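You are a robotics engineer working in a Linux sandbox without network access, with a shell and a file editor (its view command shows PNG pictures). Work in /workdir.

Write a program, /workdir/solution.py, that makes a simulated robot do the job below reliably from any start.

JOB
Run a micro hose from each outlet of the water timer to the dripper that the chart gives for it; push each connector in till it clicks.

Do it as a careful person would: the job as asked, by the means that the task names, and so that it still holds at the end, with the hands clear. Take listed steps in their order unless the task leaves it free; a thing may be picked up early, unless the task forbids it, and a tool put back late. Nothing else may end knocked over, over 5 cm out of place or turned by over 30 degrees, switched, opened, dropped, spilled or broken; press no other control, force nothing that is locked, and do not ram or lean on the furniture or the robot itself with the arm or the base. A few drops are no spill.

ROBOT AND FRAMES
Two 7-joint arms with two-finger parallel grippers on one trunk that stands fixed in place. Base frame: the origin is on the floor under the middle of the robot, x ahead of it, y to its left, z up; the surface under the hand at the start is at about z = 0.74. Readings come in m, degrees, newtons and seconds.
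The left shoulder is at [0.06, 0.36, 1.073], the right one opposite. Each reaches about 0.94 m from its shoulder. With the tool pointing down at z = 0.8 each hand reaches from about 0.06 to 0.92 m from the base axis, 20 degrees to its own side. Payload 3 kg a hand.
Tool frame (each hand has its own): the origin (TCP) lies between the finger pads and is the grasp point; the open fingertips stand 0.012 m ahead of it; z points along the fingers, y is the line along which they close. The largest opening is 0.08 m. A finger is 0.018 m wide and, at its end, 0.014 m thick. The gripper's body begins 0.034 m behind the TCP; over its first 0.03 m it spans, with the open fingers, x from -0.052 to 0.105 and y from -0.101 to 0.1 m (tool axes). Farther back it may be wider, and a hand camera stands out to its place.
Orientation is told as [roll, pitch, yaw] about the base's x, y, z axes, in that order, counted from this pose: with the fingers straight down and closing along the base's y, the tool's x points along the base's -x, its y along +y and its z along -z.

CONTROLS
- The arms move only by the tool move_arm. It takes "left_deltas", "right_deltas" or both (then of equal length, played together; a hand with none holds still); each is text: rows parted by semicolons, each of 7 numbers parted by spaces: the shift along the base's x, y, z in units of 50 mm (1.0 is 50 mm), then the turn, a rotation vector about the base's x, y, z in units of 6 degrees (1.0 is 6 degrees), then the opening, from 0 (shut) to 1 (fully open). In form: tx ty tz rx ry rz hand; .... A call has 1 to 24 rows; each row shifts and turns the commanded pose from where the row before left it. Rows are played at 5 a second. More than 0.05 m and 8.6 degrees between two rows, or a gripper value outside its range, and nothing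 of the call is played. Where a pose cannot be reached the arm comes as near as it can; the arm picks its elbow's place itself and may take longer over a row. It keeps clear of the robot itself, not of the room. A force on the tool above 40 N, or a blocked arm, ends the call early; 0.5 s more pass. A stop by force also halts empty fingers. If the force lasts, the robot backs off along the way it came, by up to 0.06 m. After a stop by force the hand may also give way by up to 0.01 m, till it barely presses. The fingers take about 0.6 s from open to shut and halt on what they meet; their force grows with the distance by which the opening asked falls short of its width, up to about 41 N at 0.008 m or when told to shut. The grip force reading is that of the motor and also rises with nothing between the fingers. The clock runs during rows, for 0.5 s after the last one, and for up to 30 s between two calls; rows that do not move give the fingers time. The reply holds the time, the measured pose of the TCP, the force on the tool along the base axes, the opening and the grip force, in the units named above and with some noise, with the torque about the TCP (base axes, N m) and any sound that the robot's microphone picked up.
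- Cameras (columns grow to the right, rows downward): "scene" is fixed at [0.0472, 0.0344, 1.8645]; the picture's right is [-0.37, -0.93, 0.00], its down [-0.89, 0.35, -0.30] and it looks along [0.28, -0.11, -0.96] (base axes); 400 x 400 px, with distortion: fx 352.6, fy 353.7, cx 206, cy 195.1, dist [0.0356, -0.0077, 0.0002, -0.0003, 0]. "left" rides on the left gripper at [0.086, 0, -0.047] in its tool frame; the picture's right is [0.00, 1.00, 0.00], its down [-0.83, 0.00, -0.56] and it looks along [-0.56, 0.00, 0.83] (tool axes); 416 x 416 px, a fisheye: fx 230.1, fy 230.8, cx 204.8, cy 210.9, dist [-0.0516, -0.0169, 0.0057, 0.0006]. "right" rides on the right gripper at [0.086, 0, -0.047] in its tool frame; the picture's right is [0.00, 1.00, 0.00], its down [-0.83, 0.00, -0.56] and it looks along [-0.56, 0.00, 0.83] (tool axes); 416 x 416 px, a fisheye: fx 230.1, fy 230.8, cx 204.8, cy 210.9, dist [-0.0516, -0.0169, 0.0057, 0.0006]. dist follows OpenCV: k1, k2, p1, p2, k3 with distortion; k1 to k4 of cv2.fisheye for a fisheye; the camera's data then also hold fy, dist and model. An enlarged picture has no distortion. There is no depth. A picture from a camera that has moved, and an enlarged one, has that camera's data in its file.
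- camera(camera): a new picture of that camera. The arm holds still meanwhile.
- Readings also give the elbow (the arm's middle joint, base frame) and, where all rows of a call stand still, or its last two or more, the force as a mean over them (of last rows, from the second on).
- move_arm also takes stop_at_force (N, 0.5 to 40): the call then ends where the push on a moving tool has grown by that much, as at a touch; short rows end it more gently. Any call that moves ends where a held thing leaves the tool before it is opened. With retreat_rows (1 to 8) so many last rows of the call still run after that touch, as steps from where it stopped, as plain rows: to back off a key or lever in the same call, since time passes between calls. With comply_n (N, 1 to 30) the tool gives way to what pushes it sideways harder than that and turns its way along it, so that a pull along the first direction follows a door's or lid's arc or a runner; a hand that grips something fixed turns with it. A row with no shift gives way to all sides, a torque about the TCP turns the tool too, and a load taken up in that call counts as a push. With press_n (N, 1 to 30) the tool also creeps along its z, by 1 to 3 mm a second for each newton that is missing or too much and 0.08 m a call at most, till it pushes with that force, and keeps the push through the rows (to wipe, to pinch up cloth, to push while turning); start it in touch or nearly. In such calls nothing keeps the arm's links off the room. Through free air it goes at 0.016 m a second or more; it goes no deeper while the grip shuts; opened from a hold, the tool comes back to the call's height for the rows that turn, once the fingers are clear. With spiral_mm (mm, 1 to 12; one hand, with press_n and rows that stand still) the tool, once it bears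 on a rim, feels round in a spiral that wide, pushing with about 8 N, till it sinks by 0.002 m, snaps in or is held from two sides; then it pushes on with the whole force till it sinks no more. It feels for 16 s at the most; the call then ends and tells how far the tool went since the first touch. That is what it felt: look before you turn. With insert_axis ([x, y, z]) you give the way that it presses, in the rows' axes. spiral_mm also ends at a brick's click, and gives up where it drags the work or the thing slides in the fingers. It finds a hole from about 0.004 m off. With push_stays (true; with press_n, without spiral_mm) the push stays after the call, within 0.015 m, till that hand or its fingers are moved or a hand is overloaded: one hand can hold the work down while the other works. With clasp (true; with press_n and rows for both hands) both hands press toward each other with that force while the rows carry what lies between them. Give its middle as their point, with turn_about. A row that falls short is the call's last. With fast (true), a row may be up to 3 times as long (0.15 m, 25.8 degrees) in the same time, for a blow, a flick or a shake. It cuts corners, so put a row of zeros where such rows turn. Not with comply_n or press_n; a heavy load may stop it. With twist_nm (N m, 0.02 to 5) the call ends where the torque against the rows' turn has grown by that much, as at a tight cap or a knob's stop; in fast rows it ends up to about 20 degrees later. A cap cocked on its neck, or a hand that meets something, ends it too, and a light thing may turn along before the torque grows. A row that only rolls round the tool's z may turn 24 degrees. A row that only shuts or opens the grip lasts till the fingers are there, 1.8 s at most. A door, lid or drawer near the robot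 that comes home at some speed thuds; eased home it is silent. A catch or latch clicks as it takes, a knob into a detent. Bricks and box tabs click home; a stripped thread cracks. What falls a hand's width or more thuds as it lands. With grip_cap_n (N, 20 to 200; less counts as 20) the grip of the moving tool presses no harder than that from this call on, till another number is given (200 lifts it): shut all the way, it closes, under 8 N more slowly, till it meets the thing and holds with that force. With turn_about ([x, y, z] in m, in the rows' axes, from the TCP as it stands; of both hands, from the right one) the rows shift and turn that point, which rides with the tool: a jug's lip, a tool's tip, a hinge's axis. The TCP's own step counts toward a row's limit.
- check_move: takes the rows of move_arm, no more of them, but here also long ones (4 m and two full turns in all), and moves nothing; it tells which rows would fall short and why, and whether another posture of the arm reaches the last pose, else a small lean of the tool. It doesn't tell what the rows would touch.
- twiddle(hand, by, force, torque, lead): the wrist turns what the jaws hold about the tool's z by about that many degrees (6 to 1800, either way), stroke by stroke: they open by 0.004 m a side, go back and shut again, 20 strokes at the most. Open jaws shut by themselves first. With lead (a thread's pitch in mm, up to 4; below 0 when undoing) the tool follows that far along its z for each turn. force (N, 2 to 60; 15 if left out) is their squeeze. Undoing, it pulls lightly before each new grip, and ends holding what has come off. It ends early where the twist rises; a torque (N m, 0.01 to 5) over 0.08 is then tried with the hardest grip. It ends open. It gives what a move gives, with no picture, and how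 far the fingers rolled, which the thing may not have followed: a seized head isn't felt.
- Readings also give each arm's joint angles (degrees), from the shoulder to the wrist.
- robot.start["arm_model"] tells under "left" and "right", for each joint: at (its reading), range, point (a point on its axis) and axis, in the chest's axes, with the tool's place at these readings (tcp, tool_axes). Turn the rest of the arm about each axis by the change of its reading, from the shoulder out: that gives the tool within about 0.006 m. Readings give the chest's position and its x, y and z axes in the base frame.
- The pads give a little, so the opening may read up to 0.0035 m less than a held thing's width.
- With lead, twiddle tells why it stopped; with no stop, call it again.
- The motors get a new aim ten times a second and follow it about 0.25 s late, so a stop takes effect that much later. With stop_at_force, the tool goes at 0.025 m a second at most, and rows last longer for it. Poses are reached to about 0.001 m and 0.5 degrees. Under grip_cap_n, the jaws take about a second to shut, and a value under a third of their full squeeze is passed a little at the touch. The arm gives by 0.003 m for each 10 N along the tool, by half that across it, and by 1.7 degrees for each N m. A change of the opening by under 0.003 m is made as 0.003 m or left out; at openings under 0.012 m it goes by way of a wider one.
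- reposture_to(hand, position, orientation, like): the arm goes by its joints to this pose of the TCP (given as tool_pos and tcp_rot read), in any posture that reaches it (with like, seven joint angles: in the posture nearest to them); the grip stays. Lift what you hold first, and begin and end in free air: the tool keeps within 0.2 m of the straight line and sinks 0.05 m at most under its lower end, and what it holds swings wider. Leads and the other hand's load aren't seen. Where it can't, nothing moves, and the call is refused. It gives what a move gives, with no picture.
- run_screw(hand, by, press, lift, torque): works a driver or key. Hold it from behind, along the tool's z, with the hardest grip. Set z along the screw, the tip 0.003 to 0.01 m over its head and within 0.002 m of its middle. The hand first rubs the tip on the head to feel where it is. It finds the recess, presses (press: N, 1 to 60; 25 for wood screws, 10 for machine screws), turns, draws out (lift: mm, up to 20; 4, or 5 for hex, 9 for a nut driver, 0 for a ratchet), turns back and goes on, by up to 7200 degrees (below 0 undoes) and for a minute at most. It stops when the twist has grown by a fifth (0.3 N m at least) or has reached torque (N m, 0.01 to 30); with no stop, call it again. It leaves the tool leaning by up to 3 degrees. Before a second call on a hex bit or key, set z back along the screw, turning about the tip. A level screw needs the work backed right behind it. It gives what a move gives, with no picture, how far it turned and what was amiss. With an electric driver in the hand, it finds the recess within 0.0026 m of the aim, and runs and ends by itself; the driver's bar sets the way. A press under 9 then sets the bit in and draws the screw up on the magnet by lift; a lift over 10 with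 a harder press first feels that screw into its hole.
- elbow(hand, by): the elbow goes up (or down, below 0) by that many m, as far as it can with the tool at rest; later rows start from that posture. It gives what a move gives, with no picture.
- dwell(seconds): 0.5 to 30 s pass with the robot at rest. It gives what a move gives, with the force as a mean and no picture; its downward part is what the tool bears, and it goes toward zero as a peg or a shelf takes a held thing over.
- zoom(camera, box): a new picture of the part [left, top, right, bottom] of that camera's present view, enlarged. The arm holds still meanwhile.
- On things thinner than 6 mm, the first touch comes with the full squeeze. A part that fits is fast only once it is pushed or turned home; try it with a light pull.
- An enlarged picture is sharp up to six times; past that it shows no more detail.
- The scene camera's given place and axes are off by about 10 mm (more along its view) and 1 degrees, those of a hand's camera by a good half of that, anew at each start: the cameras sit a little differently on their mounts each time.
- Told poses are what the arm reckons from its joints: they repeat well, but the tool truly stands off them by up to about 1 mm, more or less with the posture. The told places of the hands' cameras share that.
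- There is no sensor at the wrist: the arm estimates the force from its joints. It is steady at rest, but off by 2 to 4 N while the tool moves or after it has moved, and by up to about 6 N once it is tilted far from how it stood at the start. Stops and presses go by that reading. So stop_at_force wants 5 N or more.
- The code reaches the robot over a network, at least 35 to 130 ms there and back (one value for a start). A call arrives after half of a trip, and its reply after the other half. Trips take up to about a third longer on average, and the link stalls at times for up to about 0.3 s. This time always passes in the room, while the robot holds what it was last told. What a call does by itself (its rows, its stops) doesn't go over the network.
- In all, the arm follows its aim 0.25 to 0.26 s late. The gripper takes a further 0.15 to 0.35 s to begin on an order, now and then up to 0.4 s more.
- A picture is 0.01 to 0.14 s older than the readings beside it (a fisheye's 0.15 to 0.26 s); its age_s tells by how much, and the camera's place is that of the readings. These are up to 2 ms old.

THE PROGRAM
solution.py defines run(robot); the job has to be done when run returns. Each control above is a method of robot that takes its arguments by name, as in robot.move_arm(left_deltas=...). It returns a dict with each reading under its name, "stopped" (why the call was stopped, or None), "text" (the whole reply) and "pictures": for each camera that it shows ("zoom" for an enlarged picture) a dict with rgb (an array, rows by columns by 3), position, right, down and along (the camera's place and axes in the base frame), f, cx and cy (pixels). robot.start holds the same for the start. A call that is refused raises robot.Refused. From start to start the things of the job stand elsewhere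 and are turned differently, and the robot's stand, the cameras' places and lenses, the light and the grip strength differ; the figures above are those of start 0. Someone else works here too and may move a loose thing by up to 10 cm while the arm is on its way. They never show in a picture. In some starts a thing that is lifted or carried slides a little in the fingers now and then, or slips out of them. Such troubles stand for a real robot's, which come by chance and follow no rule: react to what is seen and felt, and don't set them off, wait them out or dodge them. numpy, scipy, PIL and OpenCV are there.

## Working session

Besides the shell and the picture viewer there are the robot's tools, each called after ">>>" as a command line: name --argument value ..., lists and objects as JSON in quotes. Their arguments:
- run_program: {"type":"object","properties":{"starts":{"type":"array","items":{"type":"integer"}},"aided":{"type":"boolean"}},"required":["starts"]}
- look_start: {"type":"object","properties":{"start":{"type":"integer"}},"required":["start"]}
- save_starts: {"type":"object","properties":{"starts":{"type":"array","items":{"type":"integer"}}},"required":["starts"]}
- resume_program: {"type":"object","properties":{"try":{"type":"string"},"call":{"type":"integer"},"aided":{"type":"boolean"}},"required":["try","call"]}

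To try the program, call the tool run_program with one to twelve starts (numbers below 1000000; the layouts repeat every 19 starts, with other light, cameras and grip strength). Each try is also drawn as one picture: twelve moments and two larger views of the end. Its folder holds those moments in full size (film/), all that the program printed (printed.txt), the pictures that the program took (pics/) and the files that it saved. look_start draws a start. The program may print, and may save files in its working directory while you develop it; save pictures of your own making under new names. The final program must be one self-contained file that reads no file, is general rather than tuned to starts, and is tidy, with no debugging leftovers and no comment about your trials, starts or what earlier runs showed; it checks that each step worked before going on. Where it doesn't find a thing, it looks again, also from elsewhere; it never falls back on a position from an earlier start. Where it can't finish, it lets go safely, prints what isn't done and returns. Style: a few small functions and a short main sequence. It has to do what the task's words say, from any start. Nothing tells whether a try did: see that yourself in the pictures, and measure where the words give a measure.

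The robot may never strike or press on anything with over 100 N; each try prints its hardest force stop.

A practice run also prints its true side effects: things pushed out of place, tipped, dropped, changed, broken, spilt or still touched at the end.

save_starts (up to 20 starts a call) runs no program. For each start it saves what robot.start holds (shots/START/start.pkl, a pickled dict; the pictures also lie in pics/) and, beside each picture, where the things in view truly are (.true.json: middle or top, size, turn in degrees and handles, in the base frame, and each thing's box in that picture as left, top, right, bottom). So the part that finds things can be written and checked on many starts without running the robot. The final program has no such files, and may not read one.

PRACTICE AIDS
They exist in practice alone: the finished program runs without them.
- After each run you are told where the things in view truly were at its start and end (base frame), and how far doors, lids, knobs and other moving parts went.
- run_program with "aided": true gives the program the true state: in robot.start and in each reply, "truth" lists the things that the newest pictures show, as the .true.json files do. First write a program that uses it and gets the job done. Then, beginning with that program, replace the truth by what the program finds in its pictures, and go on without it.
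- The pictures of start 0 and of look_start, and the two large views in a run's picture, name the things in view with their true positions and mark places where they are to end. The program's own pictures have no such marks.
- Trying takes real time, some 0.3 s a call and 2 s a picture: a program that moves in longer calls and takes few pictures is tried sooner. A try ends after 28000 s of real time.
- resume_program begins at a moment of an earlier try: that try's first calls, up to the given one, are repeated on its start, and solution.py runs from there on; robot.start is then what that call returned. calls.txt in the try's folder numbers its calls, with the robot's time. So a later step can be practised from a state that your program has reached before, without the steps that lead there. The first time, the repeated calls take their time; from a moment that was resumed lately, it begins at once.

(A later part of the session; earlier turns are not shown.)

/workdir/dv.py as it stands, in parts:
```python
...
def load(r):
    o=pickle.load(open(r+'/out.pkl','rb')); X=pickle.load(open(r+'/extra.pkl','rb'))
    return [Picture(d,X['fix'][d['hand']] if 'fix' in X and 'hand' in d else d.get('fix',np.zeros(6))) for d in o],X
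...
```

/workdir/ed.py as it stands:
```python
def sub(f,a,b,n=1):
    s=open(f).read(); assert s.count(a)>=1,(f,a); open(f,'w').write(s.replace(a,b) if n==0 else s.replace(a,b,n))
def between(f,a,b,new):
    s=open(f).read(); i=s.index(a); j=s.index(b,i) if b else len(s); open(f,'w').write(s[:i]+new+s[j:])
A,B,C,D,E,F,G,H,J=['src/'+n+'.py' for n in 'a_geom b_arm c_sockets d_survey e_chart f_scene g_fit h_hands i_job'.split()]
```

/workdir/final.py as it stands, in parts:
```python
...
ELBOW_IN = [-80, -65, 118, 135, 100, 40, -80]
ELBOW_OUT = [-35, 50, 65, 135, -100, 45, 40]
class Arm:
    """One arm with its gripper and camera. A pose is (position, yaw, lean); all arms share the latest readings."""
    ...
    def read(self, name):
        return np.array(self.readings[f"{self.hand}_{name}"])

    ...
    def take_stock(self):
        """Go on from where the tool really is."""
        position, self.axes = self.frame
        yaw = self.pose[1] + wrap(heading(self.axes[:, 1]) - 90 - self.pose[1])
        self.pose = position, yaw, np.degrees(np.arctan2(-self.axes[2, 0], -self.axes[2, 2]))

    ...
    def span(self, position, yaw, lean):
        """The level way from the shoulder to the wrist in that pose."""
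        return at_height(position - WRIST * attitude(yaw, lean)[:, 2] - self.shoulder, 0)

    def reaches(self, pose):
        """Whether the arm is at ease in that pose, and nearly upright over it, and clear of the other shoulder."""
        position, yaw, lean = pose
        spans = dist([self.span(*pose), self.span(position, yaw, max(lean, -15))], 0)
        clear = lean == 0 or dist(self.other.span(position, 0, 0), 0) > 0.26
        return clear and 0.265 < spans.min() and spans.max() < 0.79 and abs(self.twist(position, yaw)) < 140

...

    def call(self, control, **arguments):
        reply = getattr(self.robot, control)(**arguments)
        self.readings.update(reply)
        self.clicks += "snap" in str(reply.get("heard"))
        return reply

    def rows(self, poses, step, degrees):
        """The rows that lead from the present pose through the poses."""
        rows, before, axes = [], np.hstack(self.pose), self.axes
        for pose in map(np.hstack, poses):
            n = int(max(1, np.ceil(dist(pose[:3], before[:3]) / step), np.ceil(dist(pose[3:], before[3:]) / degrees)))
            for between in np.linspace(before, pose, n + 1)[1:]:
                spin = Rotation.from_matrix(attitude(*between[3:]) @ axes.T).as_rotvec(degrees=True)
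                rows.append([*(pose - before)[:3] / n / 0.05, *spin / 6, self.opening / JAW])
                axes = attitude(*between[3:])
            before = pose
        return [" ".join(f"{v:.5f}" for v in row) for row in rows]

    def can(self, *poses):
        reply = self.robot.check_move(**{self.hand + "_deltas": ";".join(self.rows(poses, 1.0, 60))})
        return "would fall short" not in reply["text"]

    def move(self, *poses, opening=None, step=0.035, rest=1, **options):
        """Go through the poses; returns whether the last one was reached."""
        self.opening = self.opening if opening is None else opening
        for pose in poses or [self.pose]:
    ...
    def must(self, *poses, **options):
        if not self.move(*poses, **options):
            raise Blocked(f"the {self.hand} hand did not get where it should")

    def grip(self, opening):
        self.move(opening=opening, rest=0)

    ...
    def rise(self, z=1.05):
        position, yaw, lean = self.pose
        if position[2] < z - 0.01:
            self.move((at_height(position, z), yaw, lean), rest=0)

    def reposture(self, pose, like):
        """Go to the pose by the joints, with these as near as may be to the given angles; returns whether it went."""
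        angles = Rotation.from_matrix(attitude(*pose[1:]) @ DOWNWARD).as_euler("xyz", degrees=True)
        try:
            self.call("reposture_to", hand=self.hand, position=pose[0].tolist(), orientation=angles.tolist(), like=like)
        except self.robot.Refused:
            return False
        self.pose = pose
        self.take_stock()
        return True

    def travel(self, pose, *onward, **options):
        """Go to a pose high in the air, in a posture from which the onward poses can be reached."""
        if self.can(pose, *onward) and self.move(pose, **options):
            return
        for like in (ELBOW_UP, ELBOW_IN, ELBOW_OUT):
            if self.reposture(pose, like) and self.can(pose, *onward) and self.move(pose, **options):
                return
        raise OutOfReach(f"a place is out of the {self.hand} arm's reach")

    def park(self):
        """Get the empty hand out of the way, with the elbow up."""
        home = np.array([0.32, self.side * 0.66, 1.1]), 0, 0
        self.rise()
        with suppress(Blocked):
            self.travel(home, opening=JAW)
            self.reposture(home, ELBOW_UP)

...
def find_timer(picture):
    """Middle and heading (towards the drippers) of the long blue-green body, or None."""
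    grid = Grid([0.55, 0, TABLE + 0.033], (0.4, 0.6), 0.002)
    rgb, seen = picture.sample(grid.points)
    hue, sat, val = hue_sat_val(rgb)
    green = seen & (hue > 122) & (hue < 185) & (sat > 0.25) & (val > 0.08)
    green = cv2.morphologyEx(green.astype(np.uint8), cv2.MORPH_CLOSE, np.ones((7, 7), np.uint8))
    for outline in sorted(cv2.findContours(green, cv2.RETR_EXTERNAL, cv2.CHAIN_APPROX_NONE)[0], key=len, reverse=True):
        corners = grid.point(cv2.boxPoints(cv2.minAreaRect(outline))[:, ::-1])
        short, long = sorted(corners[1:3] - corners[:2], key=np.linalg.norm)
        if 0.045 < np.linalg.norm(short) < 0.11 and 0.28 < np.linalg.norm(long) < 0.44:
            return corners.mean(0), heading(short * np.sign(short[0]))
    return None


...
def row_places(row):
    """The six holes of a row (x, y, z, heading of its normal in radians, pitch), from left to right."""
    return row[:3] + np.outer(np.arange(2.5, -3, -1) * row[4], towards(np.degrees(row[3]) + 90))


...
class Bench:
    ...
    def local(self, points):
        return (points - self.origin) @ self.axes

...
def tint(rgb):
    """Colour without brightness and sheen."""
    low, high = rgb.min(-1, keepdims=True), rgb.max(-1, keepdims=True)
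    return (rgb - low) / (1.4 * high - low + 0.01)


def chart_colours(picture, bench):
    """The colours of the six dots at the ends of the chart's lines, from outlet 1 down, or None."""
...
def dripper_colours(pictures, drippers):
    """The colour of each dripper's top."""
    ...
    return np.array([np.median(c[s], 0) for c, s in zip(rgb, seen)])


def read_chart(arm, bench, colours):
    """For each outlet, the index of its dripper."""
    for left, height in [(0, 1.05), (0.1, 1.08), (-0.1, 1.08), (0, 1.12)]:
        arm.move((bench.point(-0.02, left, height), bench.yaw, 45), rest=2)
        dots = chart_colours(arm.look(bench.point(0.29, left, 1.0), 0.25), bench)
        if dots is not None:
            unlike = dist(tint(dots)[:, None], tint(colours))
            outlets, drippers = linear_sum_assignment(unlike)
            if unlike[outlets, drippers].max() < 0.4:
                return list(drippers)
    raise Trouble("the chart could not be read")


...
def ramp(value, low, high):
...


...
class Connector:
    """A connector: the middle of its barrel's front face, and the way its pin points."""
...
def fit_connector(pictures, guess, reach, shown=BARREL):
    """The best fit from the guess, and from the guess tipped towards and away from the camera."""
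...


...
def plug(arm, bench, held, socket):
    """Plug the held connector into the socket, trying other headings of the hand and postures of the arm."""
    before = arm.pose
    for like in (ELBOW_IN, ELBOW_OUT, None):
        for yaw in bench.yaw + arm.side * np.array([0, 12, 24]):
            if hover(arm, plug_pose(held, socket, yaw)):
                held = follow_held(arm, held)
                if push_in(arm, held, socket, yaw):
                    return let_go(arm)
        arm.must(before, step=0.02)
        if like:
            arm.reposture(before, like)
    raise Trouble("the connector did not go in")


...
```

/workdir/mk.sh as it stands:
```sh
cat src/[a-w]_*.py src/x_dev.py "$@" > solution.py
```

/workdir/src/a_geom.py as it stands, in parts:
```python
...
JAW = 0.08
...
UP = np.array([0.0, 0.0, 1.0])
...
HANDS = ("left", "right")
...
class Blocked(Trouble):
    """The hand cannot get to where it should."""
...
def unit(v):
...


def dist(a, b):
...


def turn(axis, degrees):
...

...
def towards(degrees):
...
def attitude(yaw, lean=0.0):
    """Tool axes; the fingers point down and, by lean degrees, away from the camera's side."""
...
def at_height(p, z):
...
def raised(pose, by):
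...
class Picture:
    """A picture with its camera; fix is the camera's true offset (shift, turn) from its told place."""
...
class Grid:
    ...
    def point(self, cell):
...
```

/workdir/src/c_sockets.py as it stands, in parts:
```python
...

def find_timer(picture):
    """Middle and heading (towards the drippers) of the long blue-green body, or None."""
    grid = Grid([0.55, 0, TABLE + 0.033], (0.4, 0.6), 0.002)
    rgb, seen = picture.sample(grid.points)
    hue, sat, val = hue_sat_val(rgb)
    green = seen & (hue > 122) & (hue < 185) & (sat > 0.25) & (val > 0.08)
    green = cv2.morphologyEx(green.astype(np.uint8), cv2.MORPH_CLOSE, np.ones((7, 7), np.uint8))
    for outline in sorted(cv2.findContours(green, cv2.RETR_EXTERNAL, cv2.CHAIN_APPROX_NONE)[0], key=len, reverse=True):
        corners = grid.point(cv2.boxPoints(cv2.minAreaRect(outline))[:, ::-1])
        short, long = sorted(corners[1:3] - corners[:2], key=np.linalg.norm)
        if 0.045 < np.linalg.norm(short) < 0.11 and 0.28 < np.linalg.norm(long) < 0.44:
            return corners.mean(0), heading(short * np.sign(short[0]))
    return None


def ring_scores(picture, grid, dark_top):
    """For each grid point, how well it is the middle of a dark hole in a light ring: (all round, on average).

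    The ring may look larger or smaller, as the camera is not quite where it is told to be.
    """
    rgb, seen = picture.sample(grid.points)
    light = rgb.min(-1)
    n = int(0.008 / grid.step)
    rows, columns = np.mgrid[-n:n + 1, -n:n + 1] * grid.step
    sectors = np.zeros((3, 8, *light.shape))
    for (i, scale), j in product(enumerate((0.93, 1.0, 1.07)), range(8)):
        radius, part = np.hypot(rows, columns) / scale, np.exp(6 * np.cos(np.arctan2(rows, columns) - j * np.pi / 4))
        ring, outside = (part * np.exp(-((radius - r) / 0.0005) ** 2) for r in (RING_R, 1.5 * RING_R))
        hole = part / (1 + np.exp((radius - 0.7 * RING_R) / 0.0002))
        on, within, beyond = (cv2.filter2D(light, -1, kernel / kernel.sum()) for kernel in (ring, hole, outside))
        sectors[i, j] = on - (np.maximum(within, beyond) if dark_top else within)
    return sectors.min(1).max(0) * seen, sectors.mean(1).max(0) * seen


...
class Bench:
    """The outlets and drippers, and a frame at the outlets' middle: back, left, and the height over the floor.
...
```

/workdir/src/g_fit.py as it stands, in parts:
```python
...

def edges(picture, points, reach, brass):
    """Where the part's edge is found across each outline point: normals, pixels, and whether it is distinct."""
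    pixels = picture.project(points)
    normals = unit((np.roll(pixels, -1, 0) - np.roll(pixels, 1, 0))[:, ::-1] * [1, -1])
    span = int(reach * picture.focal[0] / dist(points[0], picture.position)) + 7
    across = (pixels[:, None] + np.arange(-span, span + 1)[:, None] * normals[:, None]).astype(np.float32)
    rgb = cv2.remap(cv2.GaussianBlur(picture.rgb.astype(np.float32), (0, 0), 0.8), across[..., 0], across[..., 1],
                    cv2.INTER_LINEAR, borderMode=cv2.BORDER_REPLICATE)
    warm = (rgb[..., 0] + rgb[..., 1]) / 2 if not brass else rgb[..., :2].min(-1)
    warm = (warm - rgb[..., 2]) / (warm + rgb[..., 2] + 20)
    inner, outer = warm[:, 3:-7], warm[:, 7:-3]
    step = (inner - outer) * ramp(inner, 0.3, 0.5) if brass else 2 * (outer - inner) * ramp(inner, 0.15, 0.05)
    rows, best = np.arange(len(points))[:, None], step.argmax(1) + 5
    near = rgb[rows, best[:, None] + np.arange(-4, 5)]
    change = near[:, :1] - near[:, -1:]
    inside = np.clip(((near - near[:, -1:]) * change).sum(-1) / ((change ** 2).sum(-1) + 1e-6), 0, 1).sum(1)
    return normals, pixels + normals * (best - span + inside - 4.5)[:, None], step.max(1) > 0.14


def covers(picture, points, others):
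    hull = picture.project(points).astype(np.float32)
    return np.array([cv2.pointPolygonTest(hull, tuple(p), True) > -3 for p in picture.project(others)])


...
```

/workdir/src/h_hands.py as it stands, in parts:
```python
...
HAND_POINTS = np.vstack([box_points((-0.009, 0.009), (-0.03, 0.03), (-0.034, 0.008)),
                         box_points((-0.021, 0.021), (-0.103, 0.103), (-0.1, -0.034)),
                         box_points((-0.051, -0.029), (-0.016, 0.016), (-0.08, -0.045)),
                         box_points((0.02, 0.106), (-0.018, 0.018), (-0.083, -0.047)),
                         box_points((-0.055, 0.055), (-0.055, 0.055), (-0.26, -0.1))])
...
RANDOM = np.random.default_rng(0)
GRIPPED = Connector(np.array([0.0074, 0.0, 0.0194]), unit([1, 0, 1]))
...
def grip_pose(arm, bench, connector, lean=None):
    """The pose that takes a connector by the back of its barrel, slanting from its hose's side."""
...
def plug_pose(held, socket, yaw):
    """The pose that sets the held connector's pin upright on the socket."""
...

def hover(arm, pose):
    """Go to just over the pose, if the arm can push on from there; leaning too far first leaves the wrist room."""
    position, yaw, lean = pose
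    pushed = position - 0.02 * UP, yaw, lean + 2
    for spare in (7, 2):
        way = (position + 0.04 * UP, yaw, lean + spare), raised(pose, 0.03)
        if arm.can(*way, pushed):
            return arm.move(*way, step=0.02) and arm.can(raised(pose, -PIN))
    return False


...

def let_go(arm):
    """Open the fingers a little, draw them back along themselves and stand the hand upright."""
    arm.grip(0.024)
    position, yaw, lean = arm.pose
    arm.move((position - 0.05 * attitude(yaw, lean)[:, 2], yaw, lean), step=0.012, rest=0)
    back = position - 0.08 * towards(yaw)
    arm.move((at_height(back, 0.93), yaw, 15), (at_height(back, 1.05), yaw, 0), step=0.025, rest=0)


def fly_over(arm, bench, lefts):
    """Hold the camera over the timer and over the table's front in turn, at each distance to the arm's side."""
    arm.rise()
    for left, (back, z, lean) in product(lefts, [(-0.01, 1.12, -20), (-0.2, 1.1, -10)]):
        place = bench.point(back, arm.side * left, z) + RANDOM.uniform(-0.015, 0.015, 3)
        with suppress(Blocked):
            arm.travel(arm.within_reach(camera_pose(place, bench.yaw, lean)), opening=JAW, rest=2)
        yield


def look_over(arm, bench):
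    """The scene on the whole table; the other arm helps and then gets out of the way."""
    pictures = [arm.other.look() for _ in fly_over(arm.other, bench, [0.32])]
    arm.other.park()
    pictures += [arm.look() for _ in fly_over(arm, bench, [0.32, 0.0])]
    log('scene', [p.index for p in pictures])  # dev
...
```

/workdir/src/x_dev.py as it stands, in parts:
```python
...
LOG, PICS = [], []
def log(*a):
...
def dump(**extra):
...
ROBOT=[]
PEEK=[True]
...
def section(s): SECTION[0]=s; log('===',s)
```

```bash
cd /workdir && cat > t35.py <<'EOF'
exec(open('dv.py').read())
import re
from multiprocessing import Pool
def cast(p,g):
    d=dict(p.data); d['rgb']=np.clip(p.rgb*np.array(g),0,255).astype(np.uint8); return Picture(d,p.fix)
def job(r):
    P,X=load(r); L=open(r+'/log.txt').read().split('\n'); out=[]
    for h in ('left','right'):
        w=[np.median(p.rgb[385:405,150:260].reshape(-1,3),0) for p in P if p.fisheye and p.data.get('hand')==h]
        w=np.array([x/x[1] for x in w]); body=np.median(w,0)
        fits=[l for l in L if l.startswith('refit') and P[int(l.split()[1])].data['hand']==h][1::3][:5]
        res=[]
        for tgt in ([1.045,1,0.96],None,[1.12,1,0.88],[1.17,1,0.84],[0.95,1,1.1]):
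            sc=[]
            for l in fits:
                i=int(l.split()[1]); f,wy=[np.array(eval(x)) for x in re.findall(r'array\((\[.*?\])\)',l)]
                p=P[i] if tgt is None else cast(P[i],tgt/body)
                c,a,b=fit_connector([p],Connector(f+[0.002,-0.002,0],wy),0.009); sc.append((a,b))
            res.append('%.2f/%.2f'%tuple(np.mean(sc,0)))
        out.append('%s %s body %s sd %s  '%(r[5:],h[0],body[::2].round(2),w.std(0)[::2].round(3))+'  '.join(res))
    return out
if __name__=='__main__':
    runs=['runs/028_start46','runs/029_start47','runs/029_start54','runs/034_start69','runs/034_start75','runs/034_start78','runs/029_start56','runs/034_start72']
    for o in Pool(4).map(job,runs): print('\n'.join(o))
EOF
nproc; OMP_NUM_THREADS=1 timeout 550 python t35.py
```

```text
2
028_start46 l body [1.05 0.64] sd [0.029 0.118]  0.94/0.72  0.90/0.39  0.95/0.66  0.95/0.62  0.92/0.78
028_start46 r body [1.07 0.94] sd [0.006 0.007]  0.88/0.85  0.88/0.79  0.89/0.52  0.90/0.14  0.87/0.90
029_start47 l body [0.99 1.07] sd [0.006 0.01 ]  0.91/0.89  0.91/0.89  0.91/0.60  0.94/0.17  0.92/0.88
029_start47 r body [1.02 1.07] sd [0.006 0.01 ]  0.88/0.88  0.88/0.88  0.89/0.68  0.90/0.28  0.88/0.89
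029_start54 l body [1.06 0.92] sd [0.007 0.006]  0.94/0.86  0.93/0.84  0.94/0.49  0.94/0.17  0.93/0.87
029_start54 r body [1.04 0.95] sd [0.004 0.004]  0.85/0.85  0.84/0.85  0.85/0.55  0.90/0.20  0.85/0.90
034_start69 l body [1.06 0.92] sd [0.011 0.009]  0.93/0.87  0.94/0.87  0.94/0.56  0.94/0.15  0.93/0.89
034_start69 r body [0.99 0.82] sd [0.033 0.047]  0.84/0.90  0.84/0.89  0.84/0.89  0.83/0.81  0.84/0.90
034_start75 l body [1.07 0.94] sd [0.008 0.007]  0.89/0.87  0.88/0.85  0.89/0.64  0.96/0.08  0.90/0.88
034_start75 r body [1.08 0.96] sd [0.004 0.004]  0.84/0.87  0.84/0.86  0.85/0.54  0.89/0.02  0.85/0.89
034_start78 l body [1.01 0.73] sd [0.027 0.084]  0.91/0.83  0.88/0.81  0.89/0.85  0.89/0.84  0.91/0.83
034_start78 r body [1.06 0.94] sd [0.004 0.005]  0.90/0.86  0.90/0.85  0.91/0.58  0.91/0.18  0.90/0.90
029_start56 l body [1.03 0.9 ] sd [0.018 0.048]  0.88/0.86  0.89/0.84  0.86/0.77  0.88/0.54  0.90/0.86
029_start56 r body [0.98 1.  ] sd [0.004 0.004]  0.86/0.87  0.86/0.88  0.85/0.57  0.90/0.05  0.87/0.88
034_start72 l body [1.04 0.95] sd [0.012 0.018]  0.91/0.87  0.91/0.87  0.91/0.83  0.92/0.58  0.92/0.87
034_start72 r body [0.93 0.84] sd [0.043 0.055]  0.86/0.88  0.87/0.88  0.86/0.86  0.88/0.75  0.86/0.88
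```

```bash
cd /workdir && cat > t36.py <<'EOF'
exec(open('dv.py').read())
import re,inspect
from multiprocessing import Pool
SRC=open('src/g_fit.py').read(); SRC=SRC[SRC.index('def edges'):SRC.index('def covers')]
VAR={'old':SRC,'shift':SRC.replace('ramp(inner, 0.15, 0.05)','ramp(inner, 0.25, 0.15)'),
 'rel':SRC.replace('ramp(inner, 0.15, 0.05)','ramp(inner - np.median(warm[:, -1]), -0.03, -0.1)')}
def cast(p,g):
    d=dict(p.data); d['rgb']=np.clip(p.rgb*np.array(g),0,255).astype(np.uint8); return Picture(d,p.fix)
def job(r):
    P,X=load(r); L=open(r+'/log.txt').read().split('\n'); out=[]
    fits=[l for l in L if l.startswith('refit')][1::3][::2]
    for name,src in VAR.items():
        exec(src,globals()); res=[]
        for g in ([1,1,1],[1.05,1,0.94],[1.1,1,0.88],[0.92,1,1.1]):
            sc=[]
            for l in fits:
                i=int(l.split()[1]); f,wy=[np.array(eval(x)) for x in re.findall(r'array\((\[.*?\])\)',l)]
                c,a,b=fit_connector([cast(P[i],g),cast(P[i-1],g)],Connector(f+[0.002,-0.002,0],unit(wy+[0.1,0.1,0])),0.009); sc.append((a,b,dist(c.front,f)*1000,np.degrees(dist(c.way,wy))))
            res.append('%.2f/%.2f'%tuple(np.mean(sc,0)[:2])+' %.1fmm %2.0fd'%tuple(np.max(sc,0)[2:]))
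        out.append('%s %-5s '%(r[5:],name)+' | '.join(res))
    return out
if __name__=='__main__':
    runs=['runs/028_start46','runs/029_start47','runs/029_start54','runs/034_start75','runs/034_start78','runs/029_start56']
    for o in Pool(2).map(job,runs): print('\n'.join(o))
EOF
OMP_NUM_THREADS=1 timeout 570 python t36.py
```

```text
028_start46 old   0.74/0.47 3.3mm 21d | 0.73/0.23 3.3mm 23d | 0.73/0.00 6.7mm 57d | 0.73/0.59 3.2mm 19d
028_start46 shift 0.68/0.59 5.0mm 21d | 0.72/0.59 3.1mm 10d | 0.71/0.54 4.1mm 10d | 0.72/0.64 3.1mm 15d
028_start46 rel   0.68/0.66 4.9mm 22d | 0.70/0.63 3.5mm 10d | 0.68/0.65 5.0mm 18d | 0.67/0.64 5.0mm 18d
029_start47 old   0.82/0.81 0.5mm  0d | 0.82/0.80 0.4mm  0d | 0.82/0.78 0.5mm  1d | 0.83/0.81 0.5mm  1d
029_start47 shift 0.82/0.81 1.8mm  6d | 0.82/0.81 0.6mm  0d | 0.82/0.80 0.6mm  0d | 0.82/0.81 1.8mm  6d
029_start47 rel   0.82/0.81 0.6mm  0d | 0.82/0.81 0.5mm  0d | 0.82/0.81 0.7mm  0d | 0.83/0.81 0.6mm  1d
029_start54 old   0.79/0.75 0.2mm  2d | 0.81/0.45 3.6mm  4d | 0.83/0.03 3.6mm  4d | 0.80/0.79 0.4mm  1d
029_start54 shift 0.79/0.79 1.1mm  2d | 0.78/0.79 0.4mm  1d | 0.78/0.77 0.1mm  1d | 0.81/0.80 2.2mm  3d
029_start54 rel   0.79/0.80 0.7mm  2d | 0.78/0.80 0.5mm  1d | 0.78/0.80 0.3mm  1d | 0.80/0.80 0.8mm  2d
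034_start75 old   0.73/0.74 0.6mm  1d | 0.74/0.59 0.6mm  1d | 0.83/0.01 11.5mm 16d | 0.74/0.78 0.7mm  2d
034_start75 shift 0.74/0.78 1.2mm  2d | 0.73/0.77 0.7mm  2d | 0.73/0.74 0.3mm  1d | 0.74/0.78 0.7mm  2d
034_start75 rel   0.74/0.79 1.2mm  2d | 0.74/0.78 0.8mm  2d | 0.73/0.78 0.8mm  2d | 0.75/0.78 0.8mm  2d
034_start78 old   0.61/0.67 0.6mm  2d | 0.61/0.43 1.0mm 14d | 0.73/0.02 2.4mm 12d | 0.61/0.70 3.6mm 11d
034_start78 shift 0.59/0.72 3.6mm 11d | 0.60/0.71 3.8mm 11d | 0.60/0.69 0.7mm  2d | 0.60/0.72 3.8mm 11d
034_start78 rel   0.59/0.73 3.6mm 11d | 0.59/0.72 3.7mm 11d | 0.59/0.72 3.7mm 11d | 0.60/0.73 3.8mm 11d
029_start56 old   0.70/0.66 0.3mm  1d | 0.70/0.56 3.5mm  1d | 0.73/0.19 1.3mm 11d | 0.70/0.66 3.2mm  4d
029_start56 shift 0.69/0.69 0.4mm  5d | 0.70/0.68 0.4mm  4d | 0.69/0.67 0.4mm  1d | 0.70/0.68 0.8mm  6d
029_start56 rel   0.69/0.68 0.4mm  5d | 0.69/0.68 0.2mm  5d | 0.68/0.69 0.2mm  5d | 0.70/0.68 3.1mm  4d
```

```bash
cd /workdir && cat > t37.py <<'EOF'
exec(open('dv.py').read())
import re
S=open('src/c_sockets.py').read(); S=S[S.index('def find_timer'):S.index('def ring_scores')]
def cast(p,g):
    d=dict(p.data); d['rgb']=np.clip(p.rgb*np.array(g),0,255).astype(np.uint8); return Picture(d,p.fix)
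pics={}; un=[]
for r in sorted(glob.glob('runs/02[6-9]*')+glob.glob('runs/034*')):
    try: P=pickle.load(open(r+'/out.pkl','rb')); d=P[0]; X=pickle.load(open(r+'/extra.pkl','rb'))
    except Exception: continue
    s=r.split('start')[1]
    if s in pics or d.get('model')!='fisheye' or d.get('hand')!='right' or abs(d['pose'][0][0]-0.5)>0.01: continue
    o=X['S'][:6].mean(0)[:2] if 'S' in X else np.array([0.468,-0.15])
    pics[s]=(Picture(d,np.zeros(6)),o)
    if 'S' in X:
        P,X=load(r); b=Bench(X['S'][:6],X['S'][6:]); n=next(i for i,p in enumerate(P) if i>3 and p.fisheye)
        ch=P[n-1] if P[n-1].data['hand']=='left' else None
        k=[i for i,p in enumerate(P[:n]) if 'pose' in p.data and p.data['pose'][1][2,2]>-0.75]
        if k:
            ch=P[k[-1]]; col=dripper_colours([P[i] for i in (9,10,17,18)],b.drippers); dots=chart_colours(ch,b)
            u=dist(tint(dots)[:,None],tint(col)); a,c=linear_sum_assignment(u); best=u[a,c].sum()
            from itertools import permutations
            second=sorted(u[range(6),p].sum() for p in permutations(range(6)))[1]
            un.append((round(u[a,c].max(),2),round(second-best,2),s))
print('unlike',sorted(un)[-6:],'margin',sorted(un,key=lambda x:x[1])[:4],len(un))
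for name,cond in [('122','(hue > 122) & (hue < 185) & (sat > 0.25)'),('100','(hue > 100) & (hue < 195) & (sat > 0.2)'),('90','(hue > 90) & (hue < 195) & (sat > 0.2)'),('80','(hue > 80) & (hue < 195) & (sat > 0.2)')]:
    exec(S.replace('(hue > 122) & (hue < 185) & (sat > 0.25)',cond)); res=[]
    for g in ([1,1,1],[1.05,1,0.94],[1.1,1,0.88],[0.92,1,1.1]):
        e=[]; 
        for s,(p,o) in pics.items():
            t=find_timer(cast(p,g))
            e.append(np.nan if t is None else dist((t[0]+0.014*towards(t[1])-0.044*towards(t[1]+90))[:2],o))
        res.append('miss %d err %.3f'%(np.isnan(e).sum(),np.nanmax(e)))
    print(name,' | '.join(res))
EOF
OMP_NUM_THREADS=1 timeout 570 python t37.py
```

```text
unlike [(np.float32(0.21), np.float32(0.4), '55'), (np.float32(0.22), np.float32(0.41), '36'), (np.float32(0.24), np.float32(0.31), '52'), (np.float32(0.25), np.float32(0.26), '75'), (np.float32(0.27), np.float32(0.46), '43'), (np.float32(0.29), np.float32(0.36), '51')] margin [(np.float32(0.14), np.float32(0.23), '76'), (np.float32(0.14), np.float32(0.25), '70'), (np.float32(0.25), np.float32(0.26), '75'), (np.float32(0.19), np.float32(0.27), '39')] 40
122 miss 1 err 0.069 | miss 14 err 0.069 | miss 28 err 0.015 | miss 0 err 0.069
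100 miss 0 err 0.069 | miss 0 err 0.069 | miss 2 err 0.070 | miss 0 err 0.071
90 miss 0 err 0.071 | miss 0 err 0.070 | miss 0 err 0.069 | miss 0 err 0.070
80 miss 0 err 0.070 | miss 0 err 0.071 | miss 0 err 0.070 | miss 0 err 0.070
```

```bash
cd /workdir && python - <<'EOF'
exec(open('ed.py').read())
sub(C,'(hue > 122) & (hue < 185) & (sat > 0.25)','(hue > 85) & (hue < 195) & (sat > 0.2)')
sub(C,'of the long blue-green body','of the long green body')
sub(G,'ramp(inner, 0.15, 0.05)','ramp(inner, 0.25, 0.15)')
sub(E,'.max() < 0.4:','.max() < 0.5:')
between(B,'    def call(self','    def can(self','''    def call(self, control, **arguments):
        try:
            reply = getattr(self.robot, control)(**arguments)
        except self.robot.Refused as refusal:
            raise Blocked(f"the {self.hand} arm refuses: {refusal}") from None
        self.readings.update(reply)
        self.clicks += "snap" in str(reply.get("heard"))
        return reply

    def rows(self, poses, step, degrees):
        """The rows that lead from the present pose through the poses, undoing any sideways tilt of the hand."""
        rows, before, axes = [], np.hstack(self.pose), self.axes
        for pose in map(np.hstack, poses):
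            tilt = Rotation.from_matrix(axes @ attitude(*before[3:]).T).as_rotvec(degrees=True)
            swing = dist(pose[3:], before[3:]) + dist(tilt, 0)
            n = int(max(1, np.ceil(dist(pose[:3], before[:3]) / step), np.ceil(swing / degrees)))
            for share in np.arange(1, n + 1) / n:
                aim = turn(tilt, (1 - share) * dist(tilt, 0)) @ attitude(*(before + share * (pose - before))[3:])
                spin = Rotation.from_matrix(aim @ axes.T).as_rotvec(degrees=True)
                rows.append([*(pose - before)[:3] / n / 0.05, *spin / 6, self.opening / JAW])
                axes = aim
            before = pose
        return [" ".join(f"{v:.5f}" for v in row) for row in rows]

''')
between(B,'''        try:
            self.call("reposture_to"''','    def travel(','''        with suppress(Blocked):
            reply = self.call("reposture_to", hand=self.hand, position=pose[0].tolist(), orientation=angles.tolist(),
                              like=like)
            self.pose = pose
            self.take_stock()
            return not reply["stopped"]
        log('refused')  # dev
        return False

''')
sub(B,'''        self.rise()
        with suppress(Blocked):
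            self.travel(home''','''        with suppress(Blocked):
            self.rise()
            self.travel(home''')
EOF
cat > e14.py <<'EOF'
def run(robot):
    ROBOT.append(robot)
    readings=dict(robot.start); l,r=[Arm(robot,h,readings) for h in HANDS]; l.other,r.other=r,l
    arm=min((l,r),key=lambda a:a.pose[0][2]); arm.opening=0.024
    position,yaw,lean=arm.pose; print(arm.hand,np.hstack(arm.pose),arm.read('joint angles'))
    try:
        for back in (0.045,0.02,0.0):
            print(back,*['%d>%d%+d:%s'%(a,b,dy,'ok' if arm.can((at_height(position-back*towards(yaw),0.93),yaw,a),(at_height(position-back*towards(yaw),1.06),yaw+dy*arm.side,b)) else '--') for a,b,dy in [(15,0,0),(30,15,0),(30,30,0),(45,0,0),(45,20,0),(45,45,0),(45,45,25)]])
    finally: dump()
EOF
sh mk.sh e14.py; python -c "import solution"
for r in 73 78 76; do grep -n -B3 "out of reach" runs/034_start$r/log.txt | grep -v "cannot" | cut -c1-150 | head -14; done
```

```text
612-    move r 1019.5 [0.4615, -0.3052, 0.8455] [0.2, -46.8, 0.1] F [-0.5, 1.2, 0.4] w 0.0135 q [88, -51, -103, 162, -152, 47, 110] 
613-slid 147 [-0.0415 -0.0937 -3.6426] 0.85 0.0135
614-    move r 1021.2 [0.4607, -0.3056, 0.817] [0.1, -46.8, -0.3] F [-0.4, 0.5, 2.1] w 0.0135 q [91, -59, -110, 161, -158, 52, 107] 
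615:    move r 1031.7 [0.4581, -0.3056, 0.8081] [1.2, -50.0, -1.7] F [1.8, 3.3, 0.8] w 0.0135 q [91, -61, -114, 162, -165, 55, 110] ['right hand out o
--
626-pushed [-7.3332  0.3014 17.8367] True
627-    move r 1041.0 [0.4616, -0.3055, 0.8033] [-0.5, -42.8, 0.2] F [0.3, 0.4, 0.9] w 0.0237 q [91, -64, -112, 160, -154, 53, 100] 
628-    move r 1042.8 [0.4267, -0.3056, 0.8395] [0.1, -43.0, -0.2] F [1.0, 0.9, 1.7] w 0.0237 q [81, -60, -104, 168, -150, 52, 99] 
629:    move r 1044.4 [0.414, -0.3053, 0.8674] [0.1, -34.1, -0.2] F [0.3, 1.0, 1.2] w 0.0237 q [76, -31, -86, 165, -130, 28, 109] ["right hand out of 
630:    move r 1045.2 [0.414, -0.3057, 0.8673] [0.1, -34.2, -0.2] F [0.4, 0.8, 1.4] w 0.0237 q [76, -31, -86, 165, -130, 28, 109] ["right hand out of 
631-peek 148 plugged
632:    move r 1046.4 [0.4136, -0.3052, 0.89] [0.1, -34.1, -0.2] F [-0.8, 0.1, -1.3] w 0.0237 q [64, -24, -71, 165, -126, 20, 110] ["right hand out of
--
955-pushed [-6.406   0.5432 20.0367] True
604-    move r 969.8 [0.3394, -0.1952, 1.0001] [0.2, -0.3, 0.1] F [1.4, -0.8, -0.4] w 0.0137 q [17, -37, 14, 164, 11, 53, 22] 
605-    move r 972.3 [0.3598, -0.255, 0.9194] [0.0, -19.7, -0.2] F [1.2, 1.0, 0.3] w 0.0136 q [-30, -78, 82, 174, 90, 61, -27] 
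607:    move r 973.1 [0.3597, -0.2548, 0.9195] [0.0, -19.7, -0.2] F [1.1, 0.9, 0.3] w 0.0136 q [-30, -78, 82, 174, 90, 61, -27] ['right hand out of re
--
931-    move r 1478.2 [0.4094, -0.2134, 0.8013] [-0.2, -50.0, -0.2] F [-0.2, 1.7, 0.0] w 0.0237 q [-44, -80, 125, 154, 159, 24, -52] ['hardest press o
932-    move r 1479.8 [0.3715, -0.2138, 0.8332] [-0.1, -50.0, -0.2] F [0.4, 0.3, -0.5] w 0.0237 q [-35, -72, 122, 161, 156, 19, -50] ['hardest press o
933-    move r 1482.2 [0.3292, -0.2131, 0.9291] [-0.2, -15.7, -0.1] F [0.1, 1.6, 0.2] w 0.0237 q [24, -7, 16, 150, 162, -27, -124] ['hardest press of 
934:    move r 1483.2 [0.3288, -0.2131, 0.9515] [0.4, -12.5, -0.3] F [0.5, 0.6, -0.5] w 0.0237 q [45, -9, -8, 147, 164, -32, -130] ['right hand out of
935-peek 217 plugged
936:    move r 1484.0 [0.3289, -0.2134, 0.953] [0.5, -12.5, -0.4] F [1.2, 0.4, -0.4] w 0.0237 q [45, -9, -8, 147, 164, -33, -130] ['right hand out of 
661-    move r 996.8 [0.4079, -0.155, 0.8005] [0.0, -49.4, 0.6] F [1.3, -2.3, -0.5] w 0.0235 q [-43, -79, 124, 148, 150, 18, -45] 
662-    move r 998.8 [0.3696, -0.156, 0.8329] [0.0, -49.5, 0.7] F [0.7, -2.1, -0.3] w 0.0235 q [-37, -68, 120, 153, 152, 11, -51] 
663-    move r 1000.4 [0.3281, -0.1557, 0.9299] [0.0, -15.5, 0.6] F [0.5, -2.7, -0.5] w 0.0235 q [-53, 7, 107, 146, 142, -32, -95] 
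664:    move r 1001.3 [0.3283, -0.1556, 0.9371] [0.0, -14.4, 0.6] F [0.3, -1.9, -0.5] w 0.0235 q [-68, 4, 118, 143, 152, -32, -107] ['right hand out o
665-peek 155 plugged
666:    move r 1002.5 [0.3283, -0.1558, 0.9399] [0.0, -14.4, 0.5] F [0.2, -2.8, -0.7] w 0.0235 q [-83, 3, 133, 143, 155, -32, -110] ['right hand out o
--
1085-    move r 1719.6 [0.4091, -0.1135, 0.8422] [0.1, -47.2, 0.0] F [0.5, -1.6, -0.3] w 0.0136 q [-56, -56, 110, 164, -13, -29, 87] 
1086-slid 257 [ 0.2076 -0.5477 -4.9873] 0.86 0.0136
1087-    move r 1721.3 [0.4096, -0.1147, 0.8144] [0.2, -46.8, -0.2] F [0.3, -1.5, -0.1] w 0.0136 q [-60, -60, 116, 162, -10, -32, 89] 
1088:    move r 1737.3 [0.4069, -0.1138, 0.8053] [1.1, -48.4, -1.1] F [2.7, 4.4, 4.8] w 0.0136 q [-60, -63, 119, 162, -7, -33, 91] ['right hand out of
```

>>> resume_program --try "034_start70" --call 561

```text
start 70: the program ran to its end; ended at 894 s after 23 calls; force stops 0; side effects: none; picture: runs/035_start70/film.png
truly, at the start (base frame, m): micro hose middle [0.228, 0.172, 0.744]; hose connector middle [0.244, 0.358, 0.747], turned 175.0 degrees; hose connector middle [0.212, -0.014, 0.747], turned 175.0 degrees; micro hose middle [0.235, -0.308, 0.744]; hose connector middle [0.224, -0.122, 0.747], turned -177.0 degrees; hose connector middle [0.246, -0.494, 0.747], turned -177.0 degrees; micro hose middle [0.279, 0.224, 0.744]; hose connector middle [0.298, 0.409, 0.747], turned 174.0 degrees; hose connector middle [0.26, 0.038, 0.747], turned 174.0 degrees; micro hose middle [0.258, -0.21, 0.744]; hose connector middle [0.249, -0.024, 0.747], turned -178.0 degrees; hose connector middle [0.267, -0.397, 0.747], turned -178.0 degrees; micro hose middle [0.361, 0.187, 0.744]; hose connector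 middle [0.386, 0.372, 0.747], turned 172.0 degrees; hose connector middle [0.337, 0.002, 0.747], turned 172.0 degrees; micro hose middle [0.367, -0.276, 0.744]
truly, at the end (base frame, m): micro hose middle [0.555, -0.367, 0.809]; hose connector middle [0.527, -0.515, 0.748], turned 147.0 degrees; hose connector middle [0.489, -0.275, 0.808], turned -180.0 degrees; micro hose middle [0.549, 0.276, 0.812]; hose connector middle [0.49, 0.175, 0.808], turned -1.0 degrees; hose connector middle [0.526, 0.431, 0.748], turned 49.0 degrees; micro hose middle [0.507, -0.302, 0.831]; hose connector middle [0.423, -0.4, 0.75], turned 52.0 degrees; hose connector middle [0.49, -0.185, 0.808], turned -180.0 degrees; micro hose middle [0.47, 0.204, 0.822]; hose connector middle [0.49, 0.085, 0.808], turned 1.0 degrees; hose connector middle [0.354, 0.288, 0.749], turned -125.0 degrees; micro hose middle [0.462, 0.044, 0.892]; hose connector middle [0.49, -0.005, 0.808], turned 0.0 degrees; hose connector middle [0.418, 0.055, 0.793], turned -166.0 degrees; micro hose middle [0.462, -0.147, 0.89]
right [ 0.3773 -0.1546  0.8386 -0.0369 43.2002] [-39.3 -63.3 117.1 154.9 136.2  14.3 -41.4]
0.045 15>0+0:ok 30>15+0:ok 30>30+0:-- 45>0+0:-- 45>20+0:-- 45>45+0:ok 45>45+25:--
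0.02 15>0+0:ok 30>15+0:ok 30>30+0:ok 45>0+0:-- 45>20+0:-- 45>45+0:ok 45>45+25:--
0.0 15>0+0:ok 30>15+0:ok 30>30+0:ok 45>0+0:ok 45>20+0:-- 45>45+0:ok 45>45+25:--
```

```bash
cd /workdir && python - <<'EOF'
exec(open('ed.py').read())
between(H,'def let_go(arm):','def fly_over(','''def let_go(arm):
    """Open the fingers a little, draw them back along themselves and lift the hand well over the hoses."""
    arm.grip(0.024)
    position, yaw, lean = arm.pose
    arm.move((position - 0.05 * attitude(yaw, lean)[:, 2], yaw, lean), step=0.012, rest=0)
    for back, slope in [(0.055, lean), (0.035, lean), (0.035, 30), (0.035, 15)]:
        if arm.move(*[(at_height(position - back * towards(yaw), z), yaw, slope) for z in (0.93, 1.06)], rest=0):
            return
        log('stuck', back, slope)  # dev


''')
sub(J,'''    before = arm.pose
    for like in (ELBOW_IN, ELBOW_OUT, None):
        for yaw in bench.yaw + arm.side * np.array([0, 12, 24]):
''','''    before = arm.pose
    for like in (ELBOW_IN, ELBOW_OUT, None):
        for yaw in plug_headings(arm, bench, socket):
''')
sub(H,'def hover(arm, pose):','''def plug_headings(arm, bench, socket):
    """Headings of the hand for plugging, straightest first, but none that folds the forearm against its own column."""
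    yaws = bench.yaw + arm.side * np.arange(0, 49, 12)
    return [yaw for yaw in yaws if dist(arm.span(socket, yaw, 47), 0) > 0.265][:3]


def hover(arm, pose):''')
EOF
cat > e15.py <<'EOF'
def fkj(M,h,q):
    m=M[h]; R=np.eye(3); t=np.zeros(3); pts=[]; axs=[]
    for a,p,ax,qq in zip(m['at'],np.array(m['point']),np.array(m['axis']),q):
        pts.append(R@p+t+[0,0,1.0727]); axs.append(R@ax); r=turn(ax,qq-a); t=t+R@(p-r@p); R=R@r
    return R@np.array(m['tcp'])+t+[0,0,1.0727],R@np.array(m['tool_axes']).T,np.array(pts),np.array(axs)
def gap(M,h,q):
    P,R,pts,axs=fkj(M,h,q); w=pts[4]; e2=w+axs[4]*((pts[3]-w)@axs[4])
    col=np.array([[0.06,0.36*(1 if h=='left' else -1),z] for z in np.linspace(0.78,1.073,15)])
    return dist(np.linspace(e2,w,30)[:,None],col).min()
CH=[2,0,4,1,5,3]
def run(robot):
    ROBOT.append(robot); PEEK[0]=False; M=robot.start['arm_model']
    readings=dict(robot.start); l,r=[Arm(robot,h,readings) for h in HANDS]; l.other,r.other=r,l; l.park(); r.park()
    _rep=Arm.reposture; low=[]
    def rep(self,pose,like):
        q0=self.read('joint angles'); ok=_rep(self,pose,like); q1=self.read('joint angles')
        pts=np.vstack([(lambda P,R,*_:P+HAND_POINTS[::7]@R.T)(*fkj(M,self.hand,q)) for q in np.linspace(q0,q1,15)])
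        if abs(q1-q0).max()>60: low.append('R(z%.2f x%.2f)'%(pts[:,2].min(),pts[:,0].max()))
        if not ok: low.append('refused')
        return ok
    Arm.reposture=rep
    try:
        for x,c,steps in CASES:
            b=Bench(row_places(np.array([x,c,0.784,0,0.042])),row_places(np.array([x+0.072,c,0.8,0,0.09])))
            for s in steps.split():
                k=int(s[1]); arm=(l,r)[k>2]; section('%s %s %s'%(x,c,s)); n=len(LOG); out=[]
                held=Connector(GRIPPED.front,unit([np.tan(np.radians(RANDOM.uniform(43,49))),0,1]))
                try:
                    if s[0]=='O':
                        source,socket=b.drippers[k],b.outlets[CH.index(k)]
                        a=next(a for a in RANDOM.permutation(np.arange(95,150,5)) if arm.reaches(grip_pose(arm,b,Connector(at_height(source,.78)+0.26*towards(a*arm.side),towards(a*arm.side)))))*arm.side
                        con=Connector(at_height(source,.78)+0.26*towards(a),towards(a))
                    else:
                        socket=b.drippers[k]; con=Connector(np.array([0.33,arm.side*0.05-0.08*(arm.side<0),0.78]),towards(-90*arm.side))
                    position,yaw,lean=pose=grip_pose(arm,b,con)
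                    arm.travel((at_height(position,1.05),yaw,-15),(position+0.11*UP,yaw,-15),raised(pose,0.06),pose,opening=0.0135); arm.move(raised(pose,0.04)); position=arm.pose[0]
                    if s[0]=='O':
                        way=[(at_height(source+0.18*unit(at_height(position-source,0)),0.99),yaw,-10),(at_height(source-0.15*towards(0),1.0),0,0),(at_height(socket-0.06*towards(0),0.92),0,20)]
                    else:
                        back,left,_=b.local(position); aside=b.local(socket)[1]; trail,o=towards(np.sign(aside)*155-270*aside),30*arm.side; over=socket+0.27*trail-0.05*towards(o)
                        way=[(at_height(position,0.95),yaw,-30),(b.point(max(back,-0.14),left,1.15),yaw,0),(at_height(over,1.15),o,0),(at_height(over,1.06),o,0),(at_height(socket+0.06*trail,0.93),0,20)]
                    arm.must(*way,step=0.025)
                    def fake(arm,held,socket,yaw):
                        p,y,le=plug_pose(held,socket,yaw); ok=arm.move((p-0.011*UP,y,le+3),step=0.01); q=arm.read('joint angles')
                        lo,hi=np.array(M[arm.hand]['range']).T
                        out.append('yaw %.0f %s gap %.3f margin %.0f %s'%(y,ok,gap(M,arm.hand,q),np.minimum(q-lo,hi-q).min(),q.round().astype(int).tolist())); return True
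                    globals().update(push_in=fake,follow_held=lambda arm,held:held)
                    plug(arm,b,held,socket); out.append('top %.2f'%arm.pose[0][2])
                except Trouble as t: out.append('TROUBLE %s'%t)
                arm.park(); T=' '.join(LOG[n:])
                print(x,c,s,*out,'cannot',T.count('cannot'),'stuck',T.count('stuck'),*low,'LEANT'*('leant' in T),'UNPARKED'*bool(arm.pose[0][2]<1.09)); low.clear()
    finally: dump()
EOF
cat > c1.py <<'EOF'
CASES=[(0.418,-0.05,'D3 D4 D5 O3 O4 O5 O2 O1 O0 D0'),(0.418,-0.1,'D4 D5 O3 O4 O5'),(0.418,-0.15,'D3 D4 D5 O3 O4 O5'),(0.418,-0.2,'D3 D4 D5 O3 O4 O5'),(0.468,-0.1,'D5 O3 O5'),(0.468,-0.15,'D5 O3 O5'),(0.468,-0.2,'D4 D5 O3 O4 O5'),(0.518,-0.2,'O3 O5')]
EOF
sh mk.sh e15.py c1.py; python -c "import solution"
```

```text
(no output)
```

>>> run_program --starts '[11]'

```text
start 11: the program ran to its end; ended at 1348 s after 808 calls; force stops 0; side effects: none; picture: runs/036_start11/film.png
truly, at the start (base frame, m): micro hose middle [0.493, 0.163, 0.746]; hose connector middle [0.459, 0.342, 0.747], turned -67.0 degrees; hose connector middle [0.5, -0.022, 0.747], turned -174.0 degrees; micro hose middle [0.506, -0.344, 0.744]; hose connector middle [0.48, -0.161, 0.747], turned -176.0 degrees; hose connector middle [0.538, -0.527, 0.747], turned -170.0 degrees; micro hose middle [0.494, 0.202, 0.746]; hose connector middle [0.519, 0.387, 0.747], turned 178.0 degrees; hose connector middle [0.454, 0.02, 0.747], turned -138.0 degrees; micro hose middle [0.569, -0.244, 0.746]; hose connector middle [0.497, -0.074, 0.747], turned -164.0 degrees; hose connector middle [0.683, -0.384, 0.748], turned -39.0 degrees; micro hose middle [0.579, 0.235, 0.744]; hose connector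 middle [0.601, 0.42, 0.747], turned 173.0 degrees; hose connector middle [0.558, 0.049, 0.747], turned 173.0 degrees; micro hose middle [0.603, -0.294, 0.744]
truly, at the end (base frame, m): micro hose middle [0.493, 0.163, 0.746]; hose connector middle [0.459, 0.342, 0.747], turned -67.0 degrees; hose connector middle [0.5, -0.022, 0.747], turned -174.0 degrees; micro hose middle [0.506, -0.344, 0.744]; hose connector middle [0.48, -0.161, 0.747], turned -176.0 degrees; hose connector middle [0.538, -0.527, 0.747], turned -170.0 degrees; micro hose middle [0.494, 0.202, 0.746]; hose connector middle [0.519, 0.387, 0.747], turned 178.0 degrees; hose connector middle [0.454, 0.02, 0.747], turned -138.0 degrees; micro hose middle [0.569, -0.244, 0.746]; hose connector middle [0.497, -0.074, 0.747], turned -164.0 degrees; hose connector middle [0.683, -0.384, 0.748], turned -39.0 degrees; micro hose middle [0.579, 0.235, 0.744]; hose connector middle [0.601, 0.42, 0.747], turned 173.0 degrees; hose connector middle [0.558, 0.049, 0.747], turned 173.0 degrees; micro hose middle [0.603, -0.294, 0.744]
14, -4] top 1.06 cannot 1 stuck 0 R(z1.01 x0.56)  
0.418 -0.15 O4 yaw -12 True gap 0.249 margin 13 [-57, -61, 121, 161, 4, -19, 90] top 1.06 cannot 1 stuck 0  
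0.418 -0.15 O5 yaw -12 True gap 0.264 margin 18 [-44, -81, 127, 152, 140, 16, -24] top 1.06 cannot 1 stuck 0 R(z1.01 x0.57)  
0.418 -0.2 D3 yaw 0 True gap 0.272 margin 7 [104, -64, -110, 158, -157, 63, 111] top 0.92 cannot 1 stuck 4 R(z0.87 x0.48)  
0.418 -0.2 D4 yaw 0 True gap 0.293 margin 2 [-84, -52, 112, 154, 162, 37, -108] top 1.06 cannot 0 stuck 0 R(z1.09 x0.37)  
0.418 -0.2 D5 yaw 0 True gap 0.282 margin 4 [-107, -39, 112, 157, 160, 47, -131] top 1.06 cannot 0 stuck 0 R(z1.09 x0.38)  
0.418 -0.2 O3 TROUBLE the right hand did not get where it should cannot 0 stuck 0 R(z1.09 x0.38)  
0.418 -0.2 O4 yaw 0 True gap 0.277 margin 12 [-43, -79, 124, 151, 152, 21, -46] top 1.06 cannot 1 stuck 0 R(z1.01 x0.56)  
0.418 -0.2 O5 TROUBLE the right hand did not get where it should cannot 0 stuck 0 R(z1.09 x0.38)  
0.468 -0.1 D5 yaw 0 True gap 0.326 margin 2 [-90, -55, 114, 146, 162, 36, -107] top 1.06 cannot 0 stuck 0  
0.468 -0.1 O3 yaw 0 True gap 0.293 margin 13 [-53, -82, 120, 149, 151, 29, -52] top 1.06 cannot 0 stuck 0 R(z1.09 x0.38)  
0.468 -0.1 O5 yaw 0 True gap 0.315 margin 15 [-52, -81, 120, 144, 149, 22, -48] top 1.06 cannot 1 stuck 0 R(z1.01 x0.58)  
0.468 -0.15 D5 yaw 0 True gap 0.323 margin 5 [-103, -45, 115, 147, 159, 38, -120] top 1.06 cannot 0 stuck 0  
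0.468 -0.15 O3 yaw 0 True gap 0.273 margin 2 [-57, -81, 121, 153, 162, 33, -65] top 1.06 cannot 1 stuck 0 R(z1.01 x0.55)  
0.468 -0.15 O5 yaw 0 True gap 0.287 margin 7 [-53, -83, 121, 149, 157, 28, -56] top 1.06 cannot 1 stuck 0 R(z1.01 x0.56)  
0.468 -0.2 D4 yaw 0 True gap 0.326 margin 5 [-92, -53, 114, 146, 159, 35, -108] top 1.06 cannot 0 stuck 0  
0.468 -0.2 D5 yaw 0 True gap 0.330 margin 2 [28, 19, -33, 145, 162, 33, -159] top 1.06 cannot 0 stuck 0 R(z1.06 x0.46)  
0.468 -0.2 O3 yaw -12 True gap 0.265 margin 6 [-60, -84, 123, 153, 158, 29, -52] top 1.06 cannot 1 stuck 0 R(z1.01 x0.55)  
0.468 -0.2 O4 yaw 0 True gap 0.305 margin 12 [-52, -82, 121, 146, 152, 24, -50] top 1.06 cannot 1 stuck 0 R(z1.01 x0.57)  
0.468 -0.2 O5 yaw 0 True gap 0.275 margin 4 [-60, -78, 120, 154, 160, 34, -68] top 1.06 cannot 1 stuck 0 R(z1.01 x0.55)  
0.518 -0.2 O3 yaw 0 True gap 0.305 margin 0 [-76, -74, 117, 149, 164, 39, -85] top 1.06 cannot 0 stuck 0  
0.518 -0.2 O5 yaw 0 True gap 0.312 margin 4 [-70, -78, 117, 147, 160, 35, -74] top 1.06 cannot 0 stuck 0
```

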